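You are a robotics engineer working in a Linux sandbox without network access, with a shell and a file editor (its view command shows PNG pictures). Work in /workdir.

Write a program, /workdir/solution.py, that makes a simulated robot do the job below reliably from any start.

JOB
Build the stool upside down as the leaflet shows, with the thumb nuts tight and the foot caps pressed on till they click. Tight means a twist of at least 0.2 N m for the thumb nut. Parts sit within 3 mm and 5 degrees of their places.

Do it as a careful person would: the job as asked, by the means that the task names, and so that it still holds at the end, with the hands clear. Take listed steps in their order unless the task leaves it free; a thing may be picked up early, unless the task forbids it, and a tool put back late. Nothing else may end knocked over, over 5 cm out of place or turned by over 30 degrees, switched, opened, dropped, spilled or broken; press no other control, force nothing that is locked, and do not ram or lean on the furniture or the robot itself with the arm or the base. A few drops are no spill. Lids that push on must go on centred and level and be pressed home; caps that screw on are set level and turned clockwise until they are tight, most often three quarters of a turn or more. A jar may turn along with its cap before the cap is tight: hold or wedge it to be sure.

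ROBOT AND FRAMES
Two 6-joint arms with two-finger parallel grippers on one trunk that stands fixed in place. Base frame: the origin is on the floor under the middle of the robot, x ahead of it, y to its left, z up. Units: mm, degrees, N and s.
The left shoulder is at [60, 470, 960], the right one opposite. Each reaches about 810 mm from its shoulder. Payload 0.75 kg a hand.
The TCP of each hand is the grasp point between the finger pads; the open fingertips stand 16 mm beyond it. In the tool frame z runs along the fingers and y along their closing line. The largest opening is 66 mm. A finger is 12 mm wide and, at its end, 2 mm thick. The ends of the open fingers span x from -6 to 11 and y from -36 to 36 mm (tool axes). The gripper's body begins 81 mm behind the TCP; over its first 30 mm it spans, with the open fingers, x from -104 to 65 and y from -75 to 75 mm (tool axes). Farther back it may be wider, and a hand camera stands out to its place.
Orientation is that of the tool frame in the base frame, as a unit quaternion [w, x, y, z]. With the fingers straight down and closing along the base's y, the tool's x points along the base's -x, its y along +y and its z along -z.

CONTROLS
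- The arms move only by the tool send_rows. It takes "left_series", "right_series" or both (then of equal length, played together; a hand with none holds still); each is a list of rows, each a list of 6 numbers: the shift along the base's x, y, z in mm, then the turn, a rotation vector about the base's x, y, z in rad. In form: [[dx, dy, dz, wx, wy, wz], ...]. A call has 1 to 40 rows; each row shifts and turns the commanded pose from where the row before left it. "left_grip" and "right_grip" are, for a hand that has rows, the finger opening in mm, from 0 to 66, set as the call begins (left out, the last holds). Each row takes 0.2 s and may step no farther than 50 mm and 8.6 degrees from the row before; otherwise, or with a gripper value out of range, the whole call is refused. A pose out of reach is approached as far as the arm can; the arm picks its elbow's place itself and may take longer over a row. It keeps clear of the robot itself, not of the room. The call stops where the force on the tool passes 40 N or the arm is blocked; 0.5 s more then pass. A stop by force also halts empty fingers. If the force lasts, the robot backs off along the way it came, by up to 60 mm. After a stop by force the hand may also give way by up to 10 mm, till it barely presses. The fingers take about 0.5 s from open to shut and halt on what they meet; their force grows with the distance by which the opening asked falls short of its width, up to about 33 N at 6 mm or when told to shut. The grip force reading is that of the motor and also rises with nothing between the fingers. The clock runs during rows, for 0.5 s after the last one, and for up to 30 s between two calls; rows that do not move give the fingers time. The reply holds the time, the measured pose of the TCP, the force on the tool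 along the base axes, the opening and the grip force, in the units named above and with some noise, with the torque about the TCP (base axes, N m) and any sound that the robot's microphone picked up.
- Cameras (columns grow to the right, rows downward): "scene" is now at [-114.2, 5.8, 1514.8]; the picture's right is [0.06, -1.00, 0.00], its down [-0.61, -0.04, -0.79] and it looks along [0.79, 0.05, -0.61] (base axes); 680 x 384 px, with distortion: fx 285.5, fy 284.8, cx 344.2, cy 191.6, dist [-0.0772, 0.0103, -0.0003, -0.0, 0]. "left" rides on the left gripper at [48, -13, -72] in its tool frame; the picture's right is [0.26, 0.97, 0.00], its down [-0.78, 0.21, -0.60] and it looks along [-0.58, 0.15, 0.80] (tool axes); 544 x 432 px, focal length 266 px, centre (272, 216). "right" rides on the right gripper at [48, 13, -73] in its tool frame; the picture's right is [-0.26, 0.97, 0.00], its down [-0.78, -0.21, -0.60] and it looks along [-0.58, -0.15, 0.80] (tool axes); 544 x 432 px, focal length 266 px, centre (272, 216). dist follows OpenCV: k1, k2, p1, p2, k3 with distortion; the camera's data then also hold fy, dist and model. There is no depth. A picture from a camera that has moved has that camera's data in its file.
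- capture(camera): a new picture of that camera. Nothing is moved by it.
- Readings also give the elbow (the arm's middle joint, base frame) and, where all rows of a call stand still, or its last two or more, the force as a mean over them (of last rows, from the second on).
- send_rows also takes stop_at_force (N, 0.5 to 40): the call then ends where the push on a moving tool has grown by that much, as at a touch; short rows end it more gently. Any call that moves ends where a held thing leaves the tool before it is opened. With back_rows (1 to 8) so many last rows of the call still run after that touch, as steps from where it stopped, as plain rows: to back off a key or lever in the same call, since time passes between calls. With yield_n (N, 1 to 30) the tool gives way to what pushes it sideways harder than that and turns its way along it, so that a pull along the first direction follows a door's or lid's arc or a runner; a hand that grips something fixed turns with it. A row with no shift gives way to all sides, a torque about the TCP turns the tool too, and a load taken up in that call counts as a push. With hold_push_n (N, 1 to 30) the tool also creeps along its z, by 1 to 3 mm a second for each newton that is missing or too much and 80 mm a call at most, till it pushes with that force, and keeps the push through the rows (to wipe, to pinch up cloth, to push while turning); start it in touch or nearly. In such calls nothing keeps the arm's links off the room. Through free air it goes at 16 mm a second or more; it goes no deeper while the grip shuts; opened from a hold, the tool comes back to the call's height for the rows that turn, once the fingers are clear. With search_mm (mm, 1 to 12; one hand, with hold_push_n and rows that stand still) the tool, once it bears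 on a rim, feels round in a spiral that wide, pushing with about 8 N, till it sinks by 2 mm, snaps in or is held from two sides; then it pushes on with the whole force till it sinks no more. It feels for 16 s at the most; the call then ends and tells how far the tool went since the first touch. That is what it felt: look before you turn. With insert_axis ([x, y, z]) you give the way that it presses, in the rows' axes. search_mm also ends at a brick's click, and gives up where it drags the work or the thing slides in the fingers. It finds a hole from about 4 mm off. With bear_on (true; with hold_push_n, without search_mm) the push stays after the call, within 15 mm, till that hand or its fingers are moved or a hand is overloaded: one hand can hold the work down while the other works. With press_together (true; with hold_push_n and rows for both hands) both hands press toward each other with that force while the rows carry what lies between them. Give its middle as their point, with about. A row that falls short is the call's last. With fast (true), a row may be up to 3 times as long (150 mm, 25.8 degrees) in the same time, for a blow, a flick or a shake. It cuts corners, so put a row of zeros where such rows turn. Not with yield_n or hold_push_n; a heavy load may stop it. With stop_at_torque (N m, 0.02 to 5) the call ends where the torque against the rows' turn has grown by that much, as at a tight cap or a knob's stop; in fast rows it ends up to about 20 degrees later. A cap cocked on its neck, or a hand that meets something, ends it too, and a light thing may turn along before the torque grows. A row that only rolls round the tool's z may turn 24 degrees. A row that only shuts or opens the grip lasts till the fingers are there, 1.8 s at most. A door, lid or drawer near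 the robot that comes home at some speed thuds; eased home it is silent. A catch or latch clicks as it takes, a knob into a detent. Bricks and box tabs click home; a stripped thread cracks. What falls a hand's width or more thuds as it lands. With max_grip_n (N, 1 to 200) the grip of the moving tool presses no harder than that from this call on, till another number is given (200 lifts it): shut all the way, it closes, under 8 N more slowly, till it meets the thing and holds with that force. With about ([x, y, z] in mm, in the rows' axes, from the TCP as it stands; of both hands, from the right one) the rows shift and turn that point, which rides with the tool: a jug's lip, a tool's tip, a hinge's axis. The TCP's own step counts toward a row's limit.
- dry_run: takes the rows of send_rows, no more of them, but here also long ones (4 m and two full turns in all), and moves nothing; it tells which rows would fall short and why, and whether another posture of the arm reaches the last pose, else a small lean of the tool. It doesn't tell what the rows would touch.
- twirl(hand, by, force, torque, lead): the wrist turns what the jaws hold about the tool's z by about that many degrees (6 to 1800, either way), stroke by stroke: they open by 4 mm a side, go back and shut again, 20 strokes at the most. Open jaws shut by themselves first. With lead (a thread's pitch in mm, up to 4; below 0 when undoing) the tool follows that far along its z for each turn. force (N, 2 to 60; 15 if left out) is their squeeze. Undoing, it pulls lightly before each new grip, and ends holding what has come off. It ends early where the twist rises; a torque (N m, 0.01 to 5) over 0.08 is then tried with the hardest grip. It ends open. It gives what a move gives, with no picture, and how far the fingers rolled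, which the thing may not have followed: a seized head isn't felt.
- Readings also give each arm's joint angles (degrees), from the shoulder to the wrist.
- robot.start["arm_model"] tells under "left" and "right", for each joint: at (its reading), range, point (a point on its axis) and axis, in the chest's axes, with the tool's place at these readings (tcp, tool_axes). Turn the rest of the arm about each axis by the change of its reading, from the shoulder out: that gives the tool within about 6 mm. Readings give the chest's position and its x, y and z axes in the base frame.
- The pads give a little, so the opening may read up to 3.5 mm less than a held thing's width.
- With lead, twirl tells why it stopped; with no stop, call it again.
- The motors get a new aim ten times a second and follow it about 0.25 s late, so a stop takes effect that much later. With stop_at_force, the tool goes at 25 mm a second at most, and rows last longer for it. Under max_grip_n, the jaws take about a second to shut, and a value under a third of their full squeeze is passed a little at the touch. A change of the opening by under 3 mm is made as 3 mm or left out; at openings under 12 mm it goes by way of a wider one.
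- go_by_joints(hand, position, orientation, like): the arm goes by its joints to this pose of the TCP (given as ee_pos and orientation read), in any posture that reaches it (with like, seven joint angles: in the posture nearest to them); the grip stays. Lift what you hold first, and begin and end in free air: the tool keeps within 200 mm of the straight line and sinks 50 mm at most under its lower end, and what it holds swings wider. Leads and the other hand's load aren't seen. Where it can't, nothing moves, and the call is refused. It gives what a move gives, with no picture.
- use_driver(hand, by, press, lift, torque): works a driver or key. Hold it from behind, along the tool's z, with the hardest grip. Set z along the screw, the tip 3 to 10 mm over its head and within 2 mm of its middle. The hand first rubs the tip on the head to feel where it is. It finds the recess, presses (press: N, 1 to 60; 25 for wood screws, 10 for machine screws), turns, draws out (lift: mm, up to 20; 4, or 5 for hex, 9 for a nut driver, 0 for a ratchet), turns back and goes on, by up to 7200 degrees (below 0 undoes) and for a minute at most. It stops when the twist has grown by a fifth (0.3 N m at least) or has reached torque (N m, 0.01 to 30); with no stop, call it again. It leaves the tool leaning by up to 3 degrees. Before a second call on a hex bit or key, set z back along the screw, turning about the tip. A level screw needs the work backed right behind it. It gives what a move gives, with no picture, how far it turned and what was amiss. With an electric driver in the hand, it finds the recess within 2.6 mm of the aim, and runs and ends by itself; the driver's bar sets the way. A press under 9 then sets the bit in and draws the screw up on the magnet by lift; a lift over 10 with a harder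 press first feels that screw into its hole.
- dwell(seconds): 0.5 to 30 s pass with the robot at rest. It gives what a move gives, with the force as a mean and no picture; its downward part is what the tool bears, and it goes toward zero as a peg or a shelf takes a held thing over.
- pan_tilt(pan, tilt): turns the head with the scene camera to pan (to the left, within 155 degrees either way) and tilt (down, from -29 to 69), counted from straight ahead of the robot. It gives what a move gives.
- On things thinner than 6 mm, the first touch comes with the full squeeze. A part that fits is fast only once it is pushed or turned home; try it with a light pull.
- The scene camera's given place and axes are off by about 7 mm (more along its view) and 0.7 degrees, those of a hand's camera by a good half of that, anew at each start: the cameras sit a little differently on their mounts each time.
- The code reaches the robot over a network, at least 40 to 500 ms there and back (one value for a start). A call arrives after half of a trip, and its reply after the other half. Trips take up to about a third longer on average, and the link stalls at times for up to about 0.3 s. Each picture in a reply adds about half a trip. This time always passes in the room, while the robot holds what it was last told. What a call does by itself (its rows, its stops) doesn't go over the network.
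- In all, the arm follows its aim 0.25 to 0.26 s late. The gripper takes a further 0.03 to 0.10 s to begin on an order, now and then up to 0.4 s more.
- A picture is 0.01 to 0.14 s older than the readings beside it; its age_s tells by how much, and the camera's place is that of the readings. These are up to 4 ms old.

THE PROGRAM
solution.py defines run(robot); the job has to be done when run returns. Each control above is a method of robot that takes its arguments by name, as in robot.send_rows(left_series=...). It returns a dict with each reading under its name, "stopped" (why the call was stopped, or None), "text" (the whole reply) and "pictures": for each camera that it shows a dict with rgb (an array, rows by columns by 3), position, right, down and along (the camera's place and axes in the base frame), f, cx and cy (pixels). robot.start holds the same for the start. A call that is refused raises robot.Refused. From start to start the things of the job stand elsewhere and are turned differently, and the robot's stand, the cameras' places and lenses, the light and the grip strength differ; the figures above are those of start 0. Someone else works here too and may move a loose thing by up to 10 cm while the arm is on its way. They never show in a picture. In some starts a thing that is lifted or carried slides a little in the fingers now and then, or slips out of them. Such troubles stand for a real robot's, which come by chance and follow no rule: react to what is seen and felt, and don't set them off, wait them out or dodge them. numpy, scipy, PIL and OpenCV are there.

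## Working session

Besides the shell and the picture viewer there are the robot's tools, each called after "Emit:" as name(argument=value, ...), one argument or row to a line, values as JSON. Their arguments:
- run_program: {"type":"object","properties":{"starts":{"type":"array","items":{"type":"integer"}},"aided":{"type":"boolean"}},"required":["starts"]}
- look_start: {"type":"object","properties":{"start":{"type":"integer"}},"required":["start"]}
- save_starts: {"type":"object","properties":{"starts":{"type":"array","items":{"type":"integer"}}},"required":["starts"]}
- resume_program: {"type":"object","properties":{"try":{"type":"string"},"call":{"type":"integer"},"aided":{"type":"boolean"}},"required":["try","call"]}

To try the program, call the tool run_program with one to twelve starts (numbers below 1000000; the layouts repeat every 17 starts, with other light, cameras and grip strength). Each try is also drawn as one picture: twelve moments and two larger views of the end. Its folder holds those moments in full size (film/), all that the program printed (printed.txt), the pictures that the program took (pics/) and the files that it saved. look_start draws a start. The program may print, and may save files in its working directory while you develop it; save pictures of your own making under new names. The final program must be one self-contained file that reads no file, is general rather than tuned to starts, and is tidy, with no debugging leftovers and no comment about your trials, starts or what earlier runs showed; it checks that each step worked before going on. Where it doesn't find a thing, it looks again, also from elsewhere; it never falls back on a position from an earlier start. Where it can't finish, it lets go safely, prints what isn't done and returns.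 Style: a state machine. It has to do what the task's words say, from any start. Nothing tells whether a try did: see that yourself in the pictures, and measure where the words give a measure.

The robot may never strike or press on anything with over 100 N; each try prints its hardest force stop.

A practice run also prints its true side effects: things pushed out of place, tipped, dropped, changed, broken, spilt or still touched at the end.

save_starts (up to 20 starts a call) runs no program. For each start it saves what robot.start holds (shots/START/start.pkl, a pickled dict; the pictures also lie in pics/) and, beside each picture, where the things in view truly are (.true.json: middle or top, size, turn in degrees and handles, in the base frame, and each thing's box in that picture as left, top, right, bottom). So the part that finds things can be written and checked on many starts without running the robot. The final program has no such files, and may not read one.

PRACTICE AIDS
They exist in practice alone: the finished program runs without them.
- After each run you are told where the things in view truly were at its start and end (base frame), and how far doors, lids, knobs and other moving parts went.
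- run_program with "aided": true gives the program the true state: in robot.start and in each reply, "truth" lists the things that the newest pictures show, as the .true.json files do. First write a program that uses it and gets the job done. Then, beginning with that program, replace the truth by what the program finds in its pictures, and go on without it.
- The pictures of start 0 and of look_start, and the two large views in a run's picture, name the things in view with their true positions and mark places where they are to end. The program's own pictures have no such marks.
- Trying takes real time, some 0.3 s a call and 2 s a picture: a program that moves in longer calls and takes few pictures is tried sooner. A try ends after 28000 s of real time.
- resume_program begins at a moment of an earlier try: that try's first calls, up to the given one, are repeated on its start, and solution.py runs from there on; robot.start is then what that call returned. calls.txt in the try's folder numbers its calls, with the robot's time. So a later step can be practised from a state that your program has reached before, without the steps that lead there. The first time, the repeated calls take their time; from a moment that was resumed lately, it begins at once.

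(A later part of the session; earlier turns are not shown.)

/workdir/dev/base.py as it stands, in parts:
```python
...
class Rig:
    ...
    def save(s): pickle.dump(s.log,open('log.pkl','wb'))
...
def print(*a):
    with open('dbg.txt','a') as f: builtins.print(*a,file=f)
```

View /workdir/v/a.png

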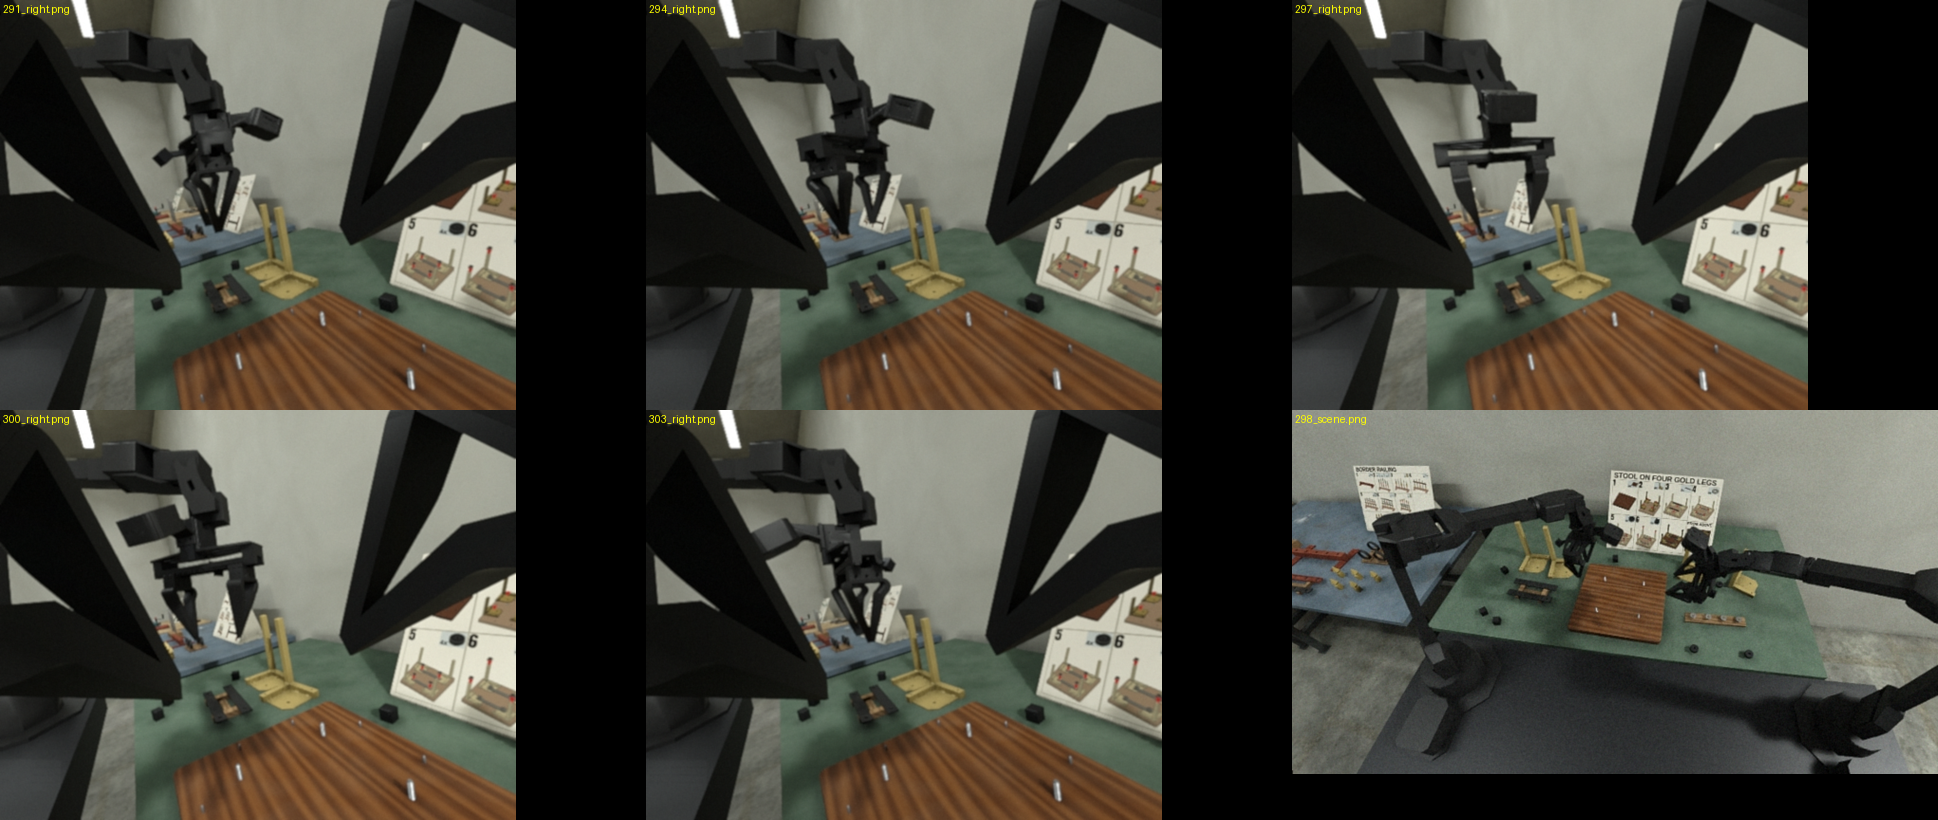

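```bash
cd /workdir; cat > dev/kin.py <<'EOF'
import numpy as np
from scipy.spatial.transform import Rotation as Rot
def q2R(q): return Rot.from_quat([q[1],q[2],q[3],q[0]]).as_matrix()
def rv(v): return Rot.from_rotvec(v).as_matrix()
def lg(R): return Rot.from_matrix(R).as_rotvec()
J=[0,1,3,4,5,6]
class Kin:
    def __init__(s,m):
        s.at=np.array(m['at'])[J]; s.pt=np.array(m['point'])[J]+[0,0,960]; s.ax=np.array(m['axis'])[J]; s.ax/=np.linalg.norm(s.ax,axis=1)[:,None]
        s.tcp=np.array(m['tcp'])+[0,0,960]; s.R=np.array(m['tool_axes']).T
        u,_,v=np.linalg.svd(s.R); s.R=u@v
    def fk(s,q,jac=False):
        R=np.eye(3);t=np.zeros(3);A=[];P=[]
        for i in range(6):
            A.append(R@s.ax[i]);P.append(R@s.pt[i]+t)
            Ri=rv(s.ax[i]*np.radians(q[i]-s.at[i])); t=t+R@(s.pt[i]-Ri@s.pt[i]); R=R@Ri
        p=R@s.tcp+t
        if jac: return p,R@s.R,np.array([np.r_[np.cross(a,p-b),a] for a,b in zip(A,P)]).T,np.array(A),np.array(P)
        return p,R@s.R
    def ik(s,p,R,q):
        q=np.array(q,float)
        for _ in range(30):
            p0,R0,Jm,_,_=s.fk(q,True); e=np.r_[p-p0,lg(R@R0.T)]
            dq=np.degrees(np.linalg.solve(Jm,e)); q+=np.clip(dq,-10,10)
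            if abs(dq).max()<1e-4: break
        return q
EOF
cat > dev/an1.py <<'EOF'
import pickle,sys; sys.path.insert(0,'dev')
from kin import *
np.set_printoptions(precision=2,suppress=True,linewidth=200)
L=pickle.load(open('runs/006_start1/log.pkl','rb'))
K={h:Kin(L[0][1]['arm_model'][h]) for h in('left','right')}
for h in K:
    for q in ([0,0,90,0,0,0],):
        print(h,K[h].fk(np.array(q,float),True))
for tag,r in L:
    if tag=='dwell': print(tag,r['time'],r['left_ee_pos'],r['left_joint angles'],r['left_wrist_force'])
    if 'cmd' in r:
        h,p,R=r['cmd']; q=np.array(r[h+'_joint angles'])[J]
        qc=K[h].ik(p,R,q); pm=np.array(r[h+'_ee_pos']); qm=K[h].ik(pm,q2R(r[h+'_orientation']),q)
        if tag in('a','step0','step2','rot2'): print(tag,p,pm,'qc',qc,'q-qc',q-qc,'fkerr',K[h].fk(q)[0]-pm)
        if tag=='rand': print(tag,h,'q',q,'q-qc',q-qc,'fkerr',K[h].fk(q)[0]-pm)
EOF
python3 dev/an1.py | cut -c1-190
```

```text
left (array([ 619.35,  469.93, 1259.97]), array([[ 0.,  0.,  1.],
       [-0.,  1., -0.],
       [-1., -0.,  0.]]), array([[  -0.07,  299.97,   -0.07,    0.  ,    0.03,    0.  ],
       [-559.35,    0.  ,   -0.  ,   -0.01,    0.  ,    0.12],
       [  -0.  , -559.35, -499.75,    0.11, -199.71,    0.01],
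       [   0.  ,   -0.  ,   -0.  ,   -1.  ,    0.  ,   -1.  ],
       [   0.  ,    1.  ,    1.  ,    0.  ,    1.  ,    0.  ],
       [  -1.  ,    0.  ,    0.  ,    0.  ,    0.  ,    0.  ]]), array([[ 0.,  0., -1.],
       [-0.,  1.,  0.],
       [-0.,  1.,  0.],
       [-1.,  0.,  0.],
       [ 0.,  1.,  0.],
       [-1.,  0.,  0.]]), array([[  60.  ,  470.  ,  912.  ],
       [  60.  ,  470.  ,  960.  ],
       [ 119.6 ,  470.02, 1260.04],
       [ 319.61,  470.04, 1260.  ],
       [ 419.64,  470.  , 1259.94],
       [ 524.34,  469.94, 1259.86]]))
right (array([ 619.22, -470.1 , 1260.15]), array([[ 0.,  0.,  1.],
       [ 0.,  1., -0.],
       [-1.,  0.,  0.]]), array([[   0.1 ,  300.15,    0.07,   -0.  ,    0.09,   -0.  ],
       [ 559.22,   -0.01,   -0.  ,   -0.12,    0.  ,   -0.05],
       [  -0.  , -559.22, -499.68,   -0.13, -199.72,   -0.09],
       [   0.  ,    0.  ,    0.  ,    1.  ,    0.  ,    1.  ],
       [   0.  ,    1.  ,    1.  ,   -0.  ,    1.  ,   -0.  ],
       [   1.  ,    0.  ,    0.  ,   -0.  ,    0.  ,    0.  ]]), array([[ 0.,  0.,  1.],
       [ 0.,  1.,  0.],
       [ 0.,  1.,  0.],
       [ 1., -0., -0.],
       [ 0.,  1.,  0.],
       [ 1., -0.,  0.]]), array([[  60.  , -470.  ,  911.9 ],
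       [  60.  , -470.  ,  960.  ],
       [ 119.54, -470.02, 1260.08],
       [ 319.45, -469.97, 1260.03],
       [ 419.49, -470.02, 1260.06],
       [ 524.31, -470.02, 1260.1 ]]))
a [340. 150. 960.] [337.9 155.3 960.5] qc [48.8  14.9  89.54  0.03 75.59 48.74] q-qc [-0.1  -0.7   0.96 -0.23  0.21 -0.04] fkerr [-0.29 -0.24 -0.19]
a [340. 150. 860.] [340.  150.9 866.2] qc [48.8  22.23 98.96  0.04 58.83 48.73] q-qc [ 0.1  -1.03  0.34 -0.34  0.07  0.27] fkerr [-0.17 -0.28 -0.09]
dwell 8.0 [339.3, 151.0, 864.2] [48.9, 21.4, 0.0, 99.5, -0.3, 58.7, 49.0] [0.1, -0.5, 1.4]
dwell 11.6 [338.9, 151.2, 863.3] [48.9, 21.4, 0.0, 99.6, -0.3, 58.6, 49.0] [-0.2, -0.5, 1.8]
dwell 22.1 [337.9, 152.0, 861.5] [49.0, 21.6, 0.0, 99.8, -0.3, 58.5, 49.1] [0.5, 0.5, 0.3]
step0 [342. 150. 860.] [337.9 152.  860.5] qc [48.6  22.44 98.61  0.04 58.97 48.53] q-qc [ 0.4  -0.74  1.19 -0.34 -0.47  0.47] fkerr [-0.3   0.05 -0.33]
step0 [344. 150. 860.] [340.2 152.  860. ] qc [48.4  22.65 98.26  0.04 59.11 48.33] q-qc [ 0.3  -0.75  1.14 -0.34 -0.51  0.57] fkerr [0.25 0.16 0.48]
step0 [346. 150. 860.] [341.9 152.7 860. ] qc [48.2  22.87 97.9   0.04 59.26 48.13] q-qc [ 0.3  -0.77  1.4  -0.34 -0.66  0.57] fkerr [-0.17  0.24 -0.55]
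step0 [348. 150. 860.] [343.9 151.9 860.5] qc [48.   23.08 97.54  0.04 59.4  47.93] q-qc [ 0.4  -0.78  1.16 -0.34 -0.5   0.67] fkerr [-0.07 -0.2   0.16]
step0 [350. 150. 860.] [345.9 152.2 860.2] qc [47.8  23.3  97.18  0.04 59.54 47.74] q-qc [ 0.4  -0.7   1.22 -0.34 -0.54  0.56] fkerr [-0.3  -0.24 -0.43]
step0 [354. 150. 860.] [350.4 152.2 859.7] qc [47.41 23.74 96.45  0.04 59.84 47.34] q-qc [ 0.29 -0.64  1.15 -0.34 -0.54  0.56] fkerr [-0.    0.03 -0.08]
step0 [358. 150. 860.] [354.  151.8 860.1] qc [47.03 24.18 95.71  0.04 60.14 46.96] q-qc [ 0.37 -0.68  1.19 -0.34 -0.54  0.54] fkerr [-0.21  0.07 -0.34]
step0 [356. 150. 860.] [354.5 152.1 859.9] qc [47.22 23.96 96.08  0.04 59.99 47.15] q-qc [ 0.08 -0.46  0.72 -0.34 -0.39  0.35] fkerr [ 0.26 -0.17  0.31]
step0 [354. 150. 860.] [354.2 151.7 859.9] qc [47.41 23.74 96.45  0.04 59.84 47.34] q-qc [-0.01 -0.24  0.35 -0.34 -0.24  0.16] fkerr [ 0.   -0.28  0.31]
step0 [352. 150. 860.] [353.7 151.1 859.8] qc [47.61 23.52 96.82  0.04 59.69 47.54] q-qc [-0.11 -0.02  0.08 -0.34 -0.09  0.06] fkerr [-0.47  0.26 -0.04]
step0 [350. 150. 860.] [350.5 152.  857.3] qc [47.8  23.3  97.18  0.04 59.54 47.74] q-qc [-0.1   0.3   0.22 -0.44 -0.04  0.06] fkerr [-0.12  0.69 -0.54]
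step0 [348. 150. 860.] [348.6 152.3 856. ] qc [48.   23.08 97.54  0.04 59.4  47.93] q-qc [-0.1   0.52  0.16 -0.44 -0.1   0.07] fkerr [-0.11  0.24 -0.58]
step0 [346. 150. 860.] [346.3 152.3 854.8] qc [48.2  22.87 97.9   0.04 59.26 48.13] q-qc [-0.1   0.73 -0.   -0.44  0.04  0.07] fkerr [ 0.25  0.16 -0.26]
step0 [344. 150. 860.] [344.3 152.4 853.2] qc [48.4  22.65 98.26  0.04 59.11 48.33] q-qc [-0.1   0.85  0.04 -0.44 -0.01  0.07] fkerr [0.07 0.26 0.31]
step0 [342. 150. 860.] [342.1 152.9 851.9] qc [48.6  22.44 98.61  0.04 58.97 48.53] q-qc [-0.1   1.06 -0.01 -0.44 -0.07  0.17] fkerr [ 0.38 -0.34  0.28]
step0 [340. 150. 860.] [339.4 153.  849.9] qc [48.8  22.23 98.96  0.04 58.83 48.73] q-qc [-0.1   1.27  0.14 -0.44 -0.13  0.17] fkerr [0.35 0.41 0.09]
step0 [336. 150. 860.] [335.9 153.9 848.6] qc [49.21 21.81 99.66  0.04 58.56 49.14] q-qc [-0.11  1.49  0.14 -0.44 -0.16  0.06] fkerr [-0.33 -0.17 -0.18]
step0 [332. 150. 860.] [331.5 153.8 849.8] qc [ 49.62  21.39 100.34   0.04  58.29  49.55] q-qc [-0.12  1.31  0.16 -0.44 -0.09  0.05] fkerr [ 0.17 -0.02 -0.03]
step0 [334. 150. 860.] [331.4 153.9 849.9] qc [ 49.42  21.6  100.     0.04  58.42  49.35] q-qc [ 0.08  1.1   0.5  -0.44 -0.22  0.25] fkerr [ 0.27 -0.12 -0.13]
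step0 [336. 150. 860.] [331.7 154.  850.1] qc [49.21 21.81 99.66  0.04 58.56 49.14] q-qc [ 0.29  0.89  0.84 -0.44 -0.36  0.46] fkerr [-0.03 -0.22 -0.33]
step0 [338. 150. 860.] [332.9 153.7 850.8] qc [49.01 22.02 99.31  0.04 58.69 48.94] q-qc [ 0.39  0.58  1.09 -0.44 -0.39  0.56] fkerr [-0.37  0.19  0.14]
step0 [340. 150. 860.] [335.1 154.3 851.8] qc [48.8  22.23 98.96  0.04 58.83 48.73] q-qc [ 0.3   0.37  1.24 -0.44 -0.53  0.57] fkerr [-0.09  0.06  0.  ]
step2 [340. 150. 862.] [338.1 150.2 856.9] qc [48.8  22.04 98.84  0.04 59.15 48.73] q-qc [ 0.3   0.56  0.26 -0.44 -0.45  0.57] fkerr [ 0.53 -0.   -0.26]
step2 [340. 150. 864.] [337.7 150.7 856.9] qc [48.8  21.84 98.71  0.04 59.47 48.73] q-qc [ 0.3   0.76  0.49 -0.44 -0.67  0.57] fkerr [ 0.29  0.24 -0.7 ]
step2 [340. 150. 866.] [337.1 152.  856.8] qc [48.8  21.66 98.58  0.04 59.79 48.73] q-qc [ 0.3   0.84  0.62 -0.44 -0.59  0.57] fkerr [ 0.1  -0.14  0.16]
step2 [340. 150. 868.] [336.7 152.5 857.1] qc [48.8  21.47 98.44  0.04 60.11 48.73] q-qc [ 0.3   1.03  0.76 -0.44 -0.61  0.57] fkerr [-0.18  0.15 -0.12]
step2 [340. 150. 870.] [335.9 153.2 857.3] qc [48.8  21.28 98.31  0.04 60.44 48.73] q-qc [ 0.3   1.22  0.79 -0.44 -0.54  0.57] fkerr [0.12 0.03 0.15]
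step2 [340. 150. 874.] [334.8 154.8 859. ] qc [48.8  20.91 98.03  0.04 61.08 48.73] q-qc [ 0.3   1.39  1.07 -0.44 -0.48  0.57] fkerr [-0.14  0.01 -0.01]
step2 [340. 150. 878.] [334.4 155.3 862.7] qc [48.8  20.55 97.74  0.04 61.73 48.73] q-qc [ 0.3   1.35  1.26 -0.44 -0.53  0.57] fkerr [-0.24  0.11 -0.29]
step2 [340. 150. 876.] [334.9 155.  863.4] qc [48.8  20.73 97.88  0.04 61.41 48.73] q-qc [ 0.3   1.07  1.02 -0.44 -0.21  0.57] fkerr [-0.23 -0.19  0.18]
step2 [340. 150. 874.] [335.3 154.6 863.7] qc [48.8  20.91 98.03  0.04 61.08 48.73] q-qc [ 0.3   0.89  0.87 -0.44  0.02  0.57] fkerr [-0.4  -0.05 -0.13]
step2 [340. 150. 872.] [336.2 153.6 863.8] qc [48.8  21.1  98.17  0.04 60.76 48.73] q-qc [ 0.3   0.7   0.63 -0.44  0.04  0.57] fkerr [-0.22 -0.31  0.18]
step2 [340. 150. 870.] [337.3 152.3 863.7] qc [48.8  21.28 98.31  0.04 60.44 48.73] q-qc [ 0.3   0.52  0.49 -0.44 -0.14  0.57] fkerr [-0.18 -0.33  0.25]
step2 [340. 150. 868.] [337.9 151.4 863.7] qc [48.8  21.47 98.44  0.04 60.11 48.73] q-qc [ 0.3   0.33  0.36 -0.44 -0.21  0.57] fkerr [ 0.13 -0.49  0.23]
step2 [340. 150. 866.] [338.3 151.2 863.6] qc [48.8  21.66 98.58  0.04 59.79 48.73] q-qc [ 0.2   0.14  0.32 -0.44  0.01  0.47] fkerr [ 0.11  0.4  -0.12]
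step2 [340. 150. 864.] [339.  150.4 863.6] qc [48.8  21.84 98.71  0.04 59.47 48.73] q-qc [ 0.2  -0.04  0.19 -0.44  0.03  0.47] fkerr [ 0.09  0.41 -0.13]
step2 [340. 150. 862.] [339.6 150.  863.3] qc [48.8  22.04 98.84  0.04 59.15 48.73] q-qc [ 0.2  -0.24  0.16 -0.44 -0.05  0.47] fkerr [ 0.    0.22 -0.28]
step2 [340. 150. 860.] [340.1 149.6 862.9] qc [48.8  22.23 98.96  0.04 58.83 48.73] q-qc [ 0.2  -0.43  0.04 -0.44 -0.03  0.47] fkerr [ 0.18 -0.17  0.13]
step2 [340. 150. 856.] [339.8 149.6 860.8] qc [48.8  22.62 99.21  0.04 58.2  48.73] q-qc [ 0.2  -0.72  0.19 -0.44 -0.1   0.47] fkerr [ 0.34 -0.02 -0.3 ]
step2 [340. 150. 852.] [340.3 149.5 856.8] qc [48.8  23.02 99.44  0.04 57.56 48.73] q-qc [ 0.2  -0.72  0.16 -0.44 -0.06  0.47] fkerr [-0.08 -0.03 -0.15]
step2 [340. 150. 854.] [340.2 149.7 856.6] qc [48.8  22.82 99.32  0.04 57.88 48.73] q-qc [ 0.2  -0.52  0.28 -0.44 -0.38  0.47] fkerr [ 0.02 -0.23  0.05]
step2 [340. 150. 856.] [339.8 150.1 856.3] qc [48.8  22.62 99.21  0.04 58.2  48.73] q-qc [ 0.2  -0.32  0.39 -0.44 -0.5   0.47] fkerr [-0.03 -0.1   0.34]
step2 [340. 150. 858.] [339.  151.1 856.3] qc [48.8  22.43 99.09  0.04 58.51 48.73] q-qc [ 0.2  -0.13  0.51 -0.44 -0.51  0.47] fkerr [ 0.09 -0.31  0.34]
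step2 [340. 150. 860.] [338.5 151.8 856.3] qc [48.8  22.23 98.96  0.04 58.83 48.73] q-qc [ 0.2   0.07  0.64 -0.44 -0.53  0.47] fkerr [-0.1  -0.22  0.34]
rot2 [340. 150. 860.] [336.6 153.8 852. ] qc [48.8  22.23 98.96  0.04 58.83 49.23] q-qc [ 0.3   0.57  0.84 -0.64 -0.23  0.27] fkerr [-0.41  0.12  0.1 ]
rot2 [340. 150. 860.] [336.7 153.7 852.2] qc [48.8  22.23 98.96  0.04 58.83 49.73] q-qc [ 0.3   0.57  0.74 -0.64 -0.23  0.07] fkerr [-0.1  -0.26  0.34]
rot2 [340. 150. 860.] [336.8 153.7 852.8] qc [48.8  22.23 98.96  0.04 58.83 50.73] q-qc [ 0.3   0.57  0.74 -0.64 -0.23  0.17] fkerr [-0.2  -0.25 -0.26]
rot2 [340. 150. 860.] [336.9 153.6 853. ] qc [48.8  22.23 98.96  0.04 58.83 51.73] q-qc [ 0.3   0.57  0.74 -0.64 -0.23  0.57] fkerr [-0.3  -0.15 -0.46]
rot2 [340. 150. 860.] [337.  153.5 853.1] qc [48.8  22.23 98.96  0.04 58.83 51.23] q-qc [ 0.3   0.57  0.64 -0.64 -0.23  0.87] fkerr [ 0.02 -0.53 -0.13]
rot2 [340. 150. 860.] [337.1 153.4 853.2] qc [48.8  22.23 98.96  0.04 58.83 50.73] q-qc [ 0.3   0.57  0.64 -0.64 -0.23  1.07] fkerr [-0.08 -0.43 -0.23]
rot2 [340. 150. 860.] [337.2 153.3 853.3] qc [48.8  22.23 98.96  0.04 58.83 50.23] q-qc [ 0.3   0.57  0.64 -0.74 -0.23  0.87] fkerr [ 0.04 -0.14 -0.33]
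rot2 [340. 150. 860.] [337.1 153.1 853.3] qc [48.8  22.23 98.96  0.04 58.83 49.73] q-qc [ 0.3   0.57  0.64 -0.74 -0.23  1.07] fkerr [ 0.14  0.06 -0.33]
rot2 [340. 150. 860.] [337.1 153.1 853.4] qc [48.8  22.23 98.96  0.04 58.83 48.73] q-qc [ 0.3   0.47  0.64 -0.74 -0.23  1.07] fkerr [ 0.26 -0.08  0.31]
rot2 [340. 150. 860.] [337.2 153.1 853.5] qc [48.8  22.23 98.96  0.04 58.83 47.73] q-qc [ 0.3   0.47  0.64 -0.74 -0.23  0.87] fkerr [ 0.16 -0.08  0.21]
rot2 [340. 150. 860.] [337.2 153.1 853.5] qc [48.8  22.23 98.96  0.04 58.83 46.73] q-qc [ 0.3   0.47  0.64 -0.74 -0.23  1.07] fkerr [ 0.16 -0.08  0.21]
rot2 [340. 150. 860.] [337.2 153.1 853.6] qc [48.8  22.23 98.96  0.04 58.83 47.23] q-qc [ 0.3   0.47  0.64 -0.74 -0.23  0.57] fkerr [ 0.16 -0.08  0.11]
rot2 [340. 150. 860.] [337.2 153.  853.7] qc [48.8  22.23 98.96  0.04 58.83 47.73] q-qc [ 0.3   0.47  0.64 -0.74 -0.23  0.27] fkerr [0.16 0.02 0.01]
rot2 [340. 150. 860.] [337.3 153.  853.7] qc [48.8  22.23 98.96  0.04 58.83 48.73] q-qc [ 0.3   0.47  0.64 -0.74 -0.23  0.37] fkerr [0.06 0.02 0.01]
rand left q [ 42.7  20.8 109.1   1.4  17.9  -1.7] q-qc [-0.07  0.91 -0.02  1.39  0.14 -1.42] fkerr [ 0.03  0.15 -0.28]
rand left q [ 46.3  16.6 109.    1.8  27.1 -12.8] q-qc [-0.61  1.58  0.77  1.82 -0.73 -1.65] fkerr [ 0.27 -0.2  -0.15]
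rand left q [50.8 22.9 94.8 -1.  43.5 49.3] q-qc [ 0.16 -0.48  1.16 -1.05 -0.66  0.65] fkerr [ 0.02  0.   -0.  ]
rand left q [49.3 19.4 98.5  0.7 58.5 -4. ] q-qc [-0.11  1.56 -0.16  0.7  -0.35 -0.45] fkerr [-0.01  0.09 -0.18]
rand left q [43.  19.1 97.2 -0.1 55.4 40.3] q-qc [ 0.38  0.49  1.17 -0.14 -0.18  0.19] fkerr [-0.03  0.27  0.07]
rand left q [ 50.7   7.  121.4  -0.4  33.9  44.5] q-qc [-0.1   1.2  -0.39 -0.46  0.4   0.58] fkerr [ 0.39 -0.27  0.24]
rand left q [41.3 17.4 94.3  0.7 64.2 -1.2] q-qc [ 0.   -0.56  0.93  0.7  -0.45 -0.18] fkerr [ 0.2   0.13 -0.03]
rand left q [58.8 40.5 58.  -1.  80.8 84.7] q-qc [ 0.22 -0.01  0.57 -1.05  0.14  0.23] fkerr [0.16 0.33 0.33]
rand left q [ 49.8  -1.6 127.7  -0.7  25.1  29.2] q-qc [ 0.41  1.11 -0.44 -0.77  0.34  0.89] fkerr [-0.12 -0.07  0.33]
rand left q [ 45.8  -3.  122.8   0.8  43.7   2.1] q-qc [-0.06  0.82  1.1   0.79 -0.57 -0.32] fkerr [-0.53 -0.01 -0.22]
rand left q [ 49.5  21.3 103.3   0.   28.7  35.8] q-qc [-0.14 -0.78  1.48 -0.06  0.12  0.1 ] fkerr [-0.21 -0.1  -0.27]
rand left q [ 31.1  21.   90.3   1.5  41.  -85.8] q-qc [-0.1   1.08 -0.03  1.57  1.18 -0.87] fkerr [-0.08 -0.47 -0.45]
rand left q [ 31.1  21.2  87.9   0.7  70.8 -53.2] q-qc [-0.17 -0.4   0.81  0.74 -0.28 -1.02] fkerr [-0.06 -0.15 -0.29]
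rand left q [ 29.   19.1  93.9   0.8  61.9 -53.7] q-qc [-0.12  1.96 -0.61  0.84  1.07 -0.71] fkerr [ 0.19  0.43 -0.31]
rand left q [ 33.   14.6  96.    1.2  55.  -71.8] q-qc [-0.54  1.98 -0.87  1.26  1.36 -0.92] fkerr [-0.03 -0.19 -0.15]
rand left q [ 26.6  20.5  86.3   0.9  51.5 -99.8] q-qc [-0.08  0.02  0.13  0.96  1.73 -0.63] fkerr [ 0.43  0.09 -0.03]
rand left q [ 51.2   5.3 110.1  -0.1  57.2  33.1] q-qc [-0.18  1.39 -0.23 -0.13 -0.   -0.47] fkerr [-0.19 -0.12 -0.38]
rand left q [ 39.2  21.7 103.6   2.5  27.4 -82.2] q-qc [-0.3  -0.34  0.5   2.61  1.43 -2.41] fkerr [0.12 0.22 0.05]
rand left q [59.5 20.  98.7 -1.  56.7 47.3] q-qc [ 0.27  1.53  0.76 -1.04 -0.66  0.61] fkerr [ 0.42  0.09 -0.06]
rand left q [ 40.6  12.4 103.4   0.6  61.6 -18. ] q-qc [ 0.06  1.36  0.03  0.62 -0.31 -0.1 ] fkerr [0.32 0.24 0.27]
rand left q [ 46.4   6.5 107.5  -0.3  52.1  27.7] q-qc [ 0.21  1.55 -0.17 -0.33 -0.22  0.42] fkerr [ 0.24  0.06 -0.02]
rand left q [ 38.8  26.7  91.7   0.9  43.4 -33.8] q-qc [-0.   -0.28  0.91  0.94  0.17 -0.68] fkerr [-0.1  -0.36 -0.13]
rand left q [ 33.8  27.6  86.2   1.   64.2 -52.9] q-qc [ 0.04 -0.24  0.56  1.04  0.22 -0.3 ] fkerr [-0.26 -0.31  0.45]
rand left q [ 34.6  27.6  85.9   0.9  56.4 -73.9] q-qc [-0.39  1.5   0.01  0.96  1.55 -0.75] fkerr [-0.25  0.2   0.04]
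rand left q [ 50.5   2.7 119.4   0.2  29.7  20.1] q-qc [-0.07  1.31 -0.19  0.16  0.03 -0.1 ] fkerr [ 0.15 -0.1  -0.22]
rand left q [ 45.5  21.7  97.3   1.   57.  -22.5] q-qc [ 0.02 -0.86  1.51  1.02 -0.84 -0.45] fkerr [-0.01 -0.25 -0.01]
a [ 330.  330. 1000.] [330.5 325.4 997. ] qc [ 27.39  -9.07 111.75   0.02  77.35  27.34] q-qc [ 0.91  0.77 -0.25 -0.22 -0.35  0.26] fkerr [ 0.19 -0.39  0.18]
rand right q [59.9 23.6 80.1  1.4 49.2 28.7] q-qc [-0.39 -1.04  0.55  1.37  0.65 -0.83] fkerr [-0.18  0.31  0.85]
rand right q [ 48.3  23.9  82.    2.3  48.6 -41.6] q-qc [-0.44  1.5  -2.52  2.35  3.39 -1.62] fkerr [ 0.04 -0.02  0.44]
rand right q [65.  32.4 81.4  0.1 41.3 64.7] q-qc [-0.15 -1.31  1.2   0.03 -0.15 -0.33] fkerr [-0.21 -0.13  0.04]
rand right q [ 47.3  26.7  80.5   1.8  57.6 -45.3] q-qc [-0.42  2.65 -2.15  1.85  3.11 -0.94] fkerr [ 0.49 -0.08  0.39]
rand right q [ 44.9  37.1  69.8   1.4  53.8 -71.2] q-qc [-0.24  0.39 -2.45  1.47  4.78 -0.89] fkerr [0.13 0.15 0.5 ]
rand right q [ 54.3  37.2  69.8   1.8  60.4 -32.2] q-qc [-0.82  2.19 -1.88  1.83  2.68 -1.92] fkerr [ 0.37  0.13 -0.09]
rand right q [56.7 21.2 99.1  4.7 22.7 11.7] q-qc [-0.77  1.33 -0.69  4.67  1.56 -4.99] fkerr [ 0.05 -0.24 -0.16]
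rand right q [64.7 25.8 75.7  1.  56.2 33.6] q-qc [-0.53 -0.98  0.51  0.97 -0.01 -1.4 ] fkerr [0.02 0.01 0.09]
rand right q [ 50.3  26.2  82.    2.1  53.2 -39.6] q-qc [-0.51  1.17 -2.33  2.15  3.31 -1.81] fkerr [0.59 0.02 0.11]
rand right q [51.3 33.6 69.7  1.5 66.5 -5.3] q-qc [-0.56 -0.54 -0.5   1.51  1.29 -1.62] fkerr [-0.04  0.24  0.78]
rand right q [ 46.3  32.6  83.6   2.2  44.1 -42.8] q-qc [-0.43  2.07 -1.93  2.26  3.4  -2.25] fkerr [0.1  0.07 0.48]
rand right q [57.2 30.  94.3  5.1 17.6 23.1] q-qc [-0.66  1.27  0.21  5.03  0.34 -5.19] fkerr [ 0.27 -0.39  0.21]
rand right q [ 46.1  28.1  90.2   3.   36.9 -51. ] q-qc [-0.32  1.99 -1.2   3.08  3.28 -2.65] fkerr [-0.41  0.11  0.24]
rand right q [58.2 22.1 94.4  1.9 44.   8.6] q-qc [-0.69  1.45 -0.84  1.89  1.01 -2.15] fkerr [ 0.18 -0.41  0.3 ]
rand right q [55.2 26.7 77.3  2.2 54.7 -9.2] q-qc [-0.53 -0.63 -0.14  2.21  1.06 -1.82] fkerr [-0.07 -0.13  0.52]
rand right q [ 48.4  28.   87.    2.5  38.3 -38.8] q-qc [-0.42 -0.36 -2.    2.56  3.68 -2.42] fkerr [ 0.32 -0.38 -0.14]
```

```bash
cd /workdir; python3 - <<'EOF'
from PIL import Image
P='runs/003_start1/pics/'
def c(f,box,k): 
    im=Image.open(P+f).rotate(180).crop(box); return im.resize((im.width*k,im.height*k),Image.BICUBIC)
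W=Image.new('RGB',(1500,1000))
W.paste(c('014_left.png',(320,200,370,260),8),(0,0))
W.paste(c('014_left.png',(350,350,400,400),8),(400,0))
W.paste(c('014_left.png',(110,320,200,410),5),(800,0))
W.paste(c('012_left.png',(0,330,50,360),5),(1250,0))
W.paste(c('014_left.png',(230,170,260,200),8),(1250,160))
W.paste(c('023_left.png',(215,150,365,285),4),(0,480))
W.paste(c('018_left.png',(360,310,430,380),5),(600,480))
W.paste(c('018_left.png',(120,240,190,300),4),(950,480))
W.paste(c('030_right.png',(200,55,290,135),3),(1230,480))
W.paste(c('020_left.png',(230,245,300,325),3),(950,740))
W.paste(c('027_right.png',(180,170,250,230),4),(1200,740))
W.save('v/a.png')
EOF
```

```text
(no output)
```

View /workdir/v/a.png

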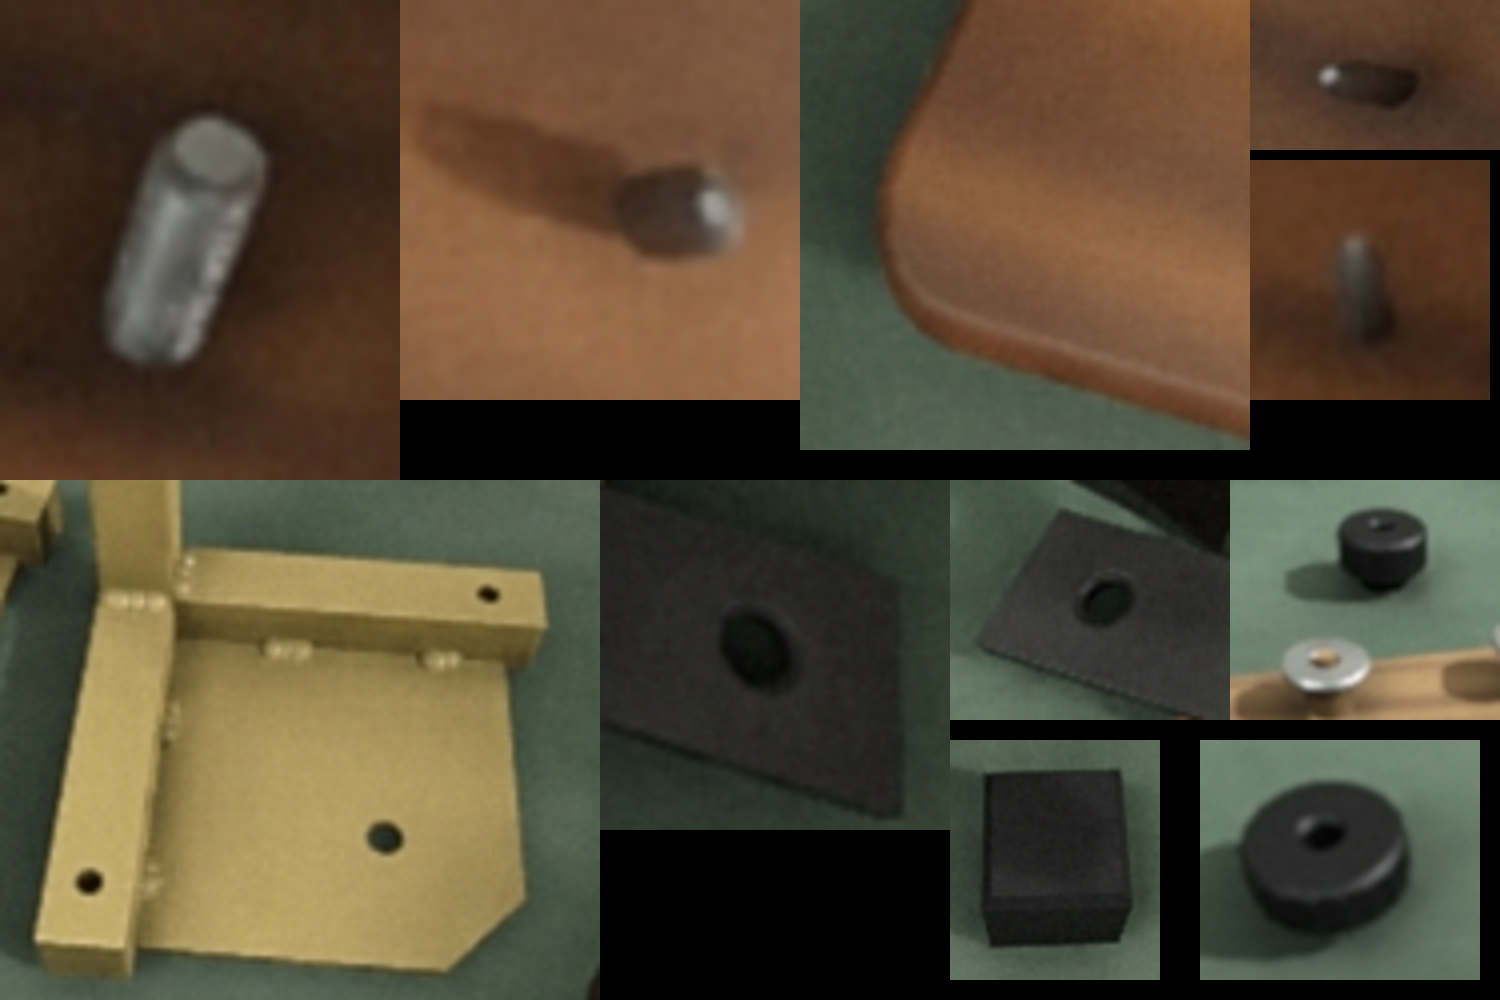

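```bash
cd /workdir; python3 - <<'EOF'
import numpy as np,cv2
tiles=[];
for s in [0,1,2,4,6,7,9,10,12,13,14,15]:
    h='left' if s%2 else 'right'
    im=cv2.imread(f'shots/{s}/pics/000_{h}.png')[...,::-1]
    f=cv2.GaussianBlur(im.astype('f'),(0,0),1.0)+4
    a=np.log(f[...,0]/f[...,1]); b=np.log(f[...,2]/f[...,1])
    H=np.histogram2d(-b.ravel(),a.ravel(),bins=216,range=[[-.4,1.0],[-.6,.8]])[0]
    H=(np.log1p(H)/np.log1p(H.max())*255).astype('uint8'); H=cv2.applyColorMap(H,cv2.COLORMAP_INFERNO)[...,::-1].copy()
    for v in np.arange(-.4,1,.2):
        cv2.line(H,(0,int((v+.4)/1.4*216)),(216,int((v+.4)/1.4*216)),(0,90,0) if abs(v)>.01 else (0,255,0),1)
        cv2.line(H,(int((v+.6)/1.4*216),0),(int((v+.6)/1.4*216),216),(0,90,0) if abs(v)>.01 else (0,255,0),1)
    tiles.append(np.hstack([cv2.resize(im[::-1,::-1],(272,216),interpolation=cv2.INTER_AREA),H]))
cv2.imwrite('v/a.png',np.vstack([np.hstack(tiles[i*3:i*3+3]) for i in range(4)])[...,::-1])
EOF
```

```text
(no output)
```

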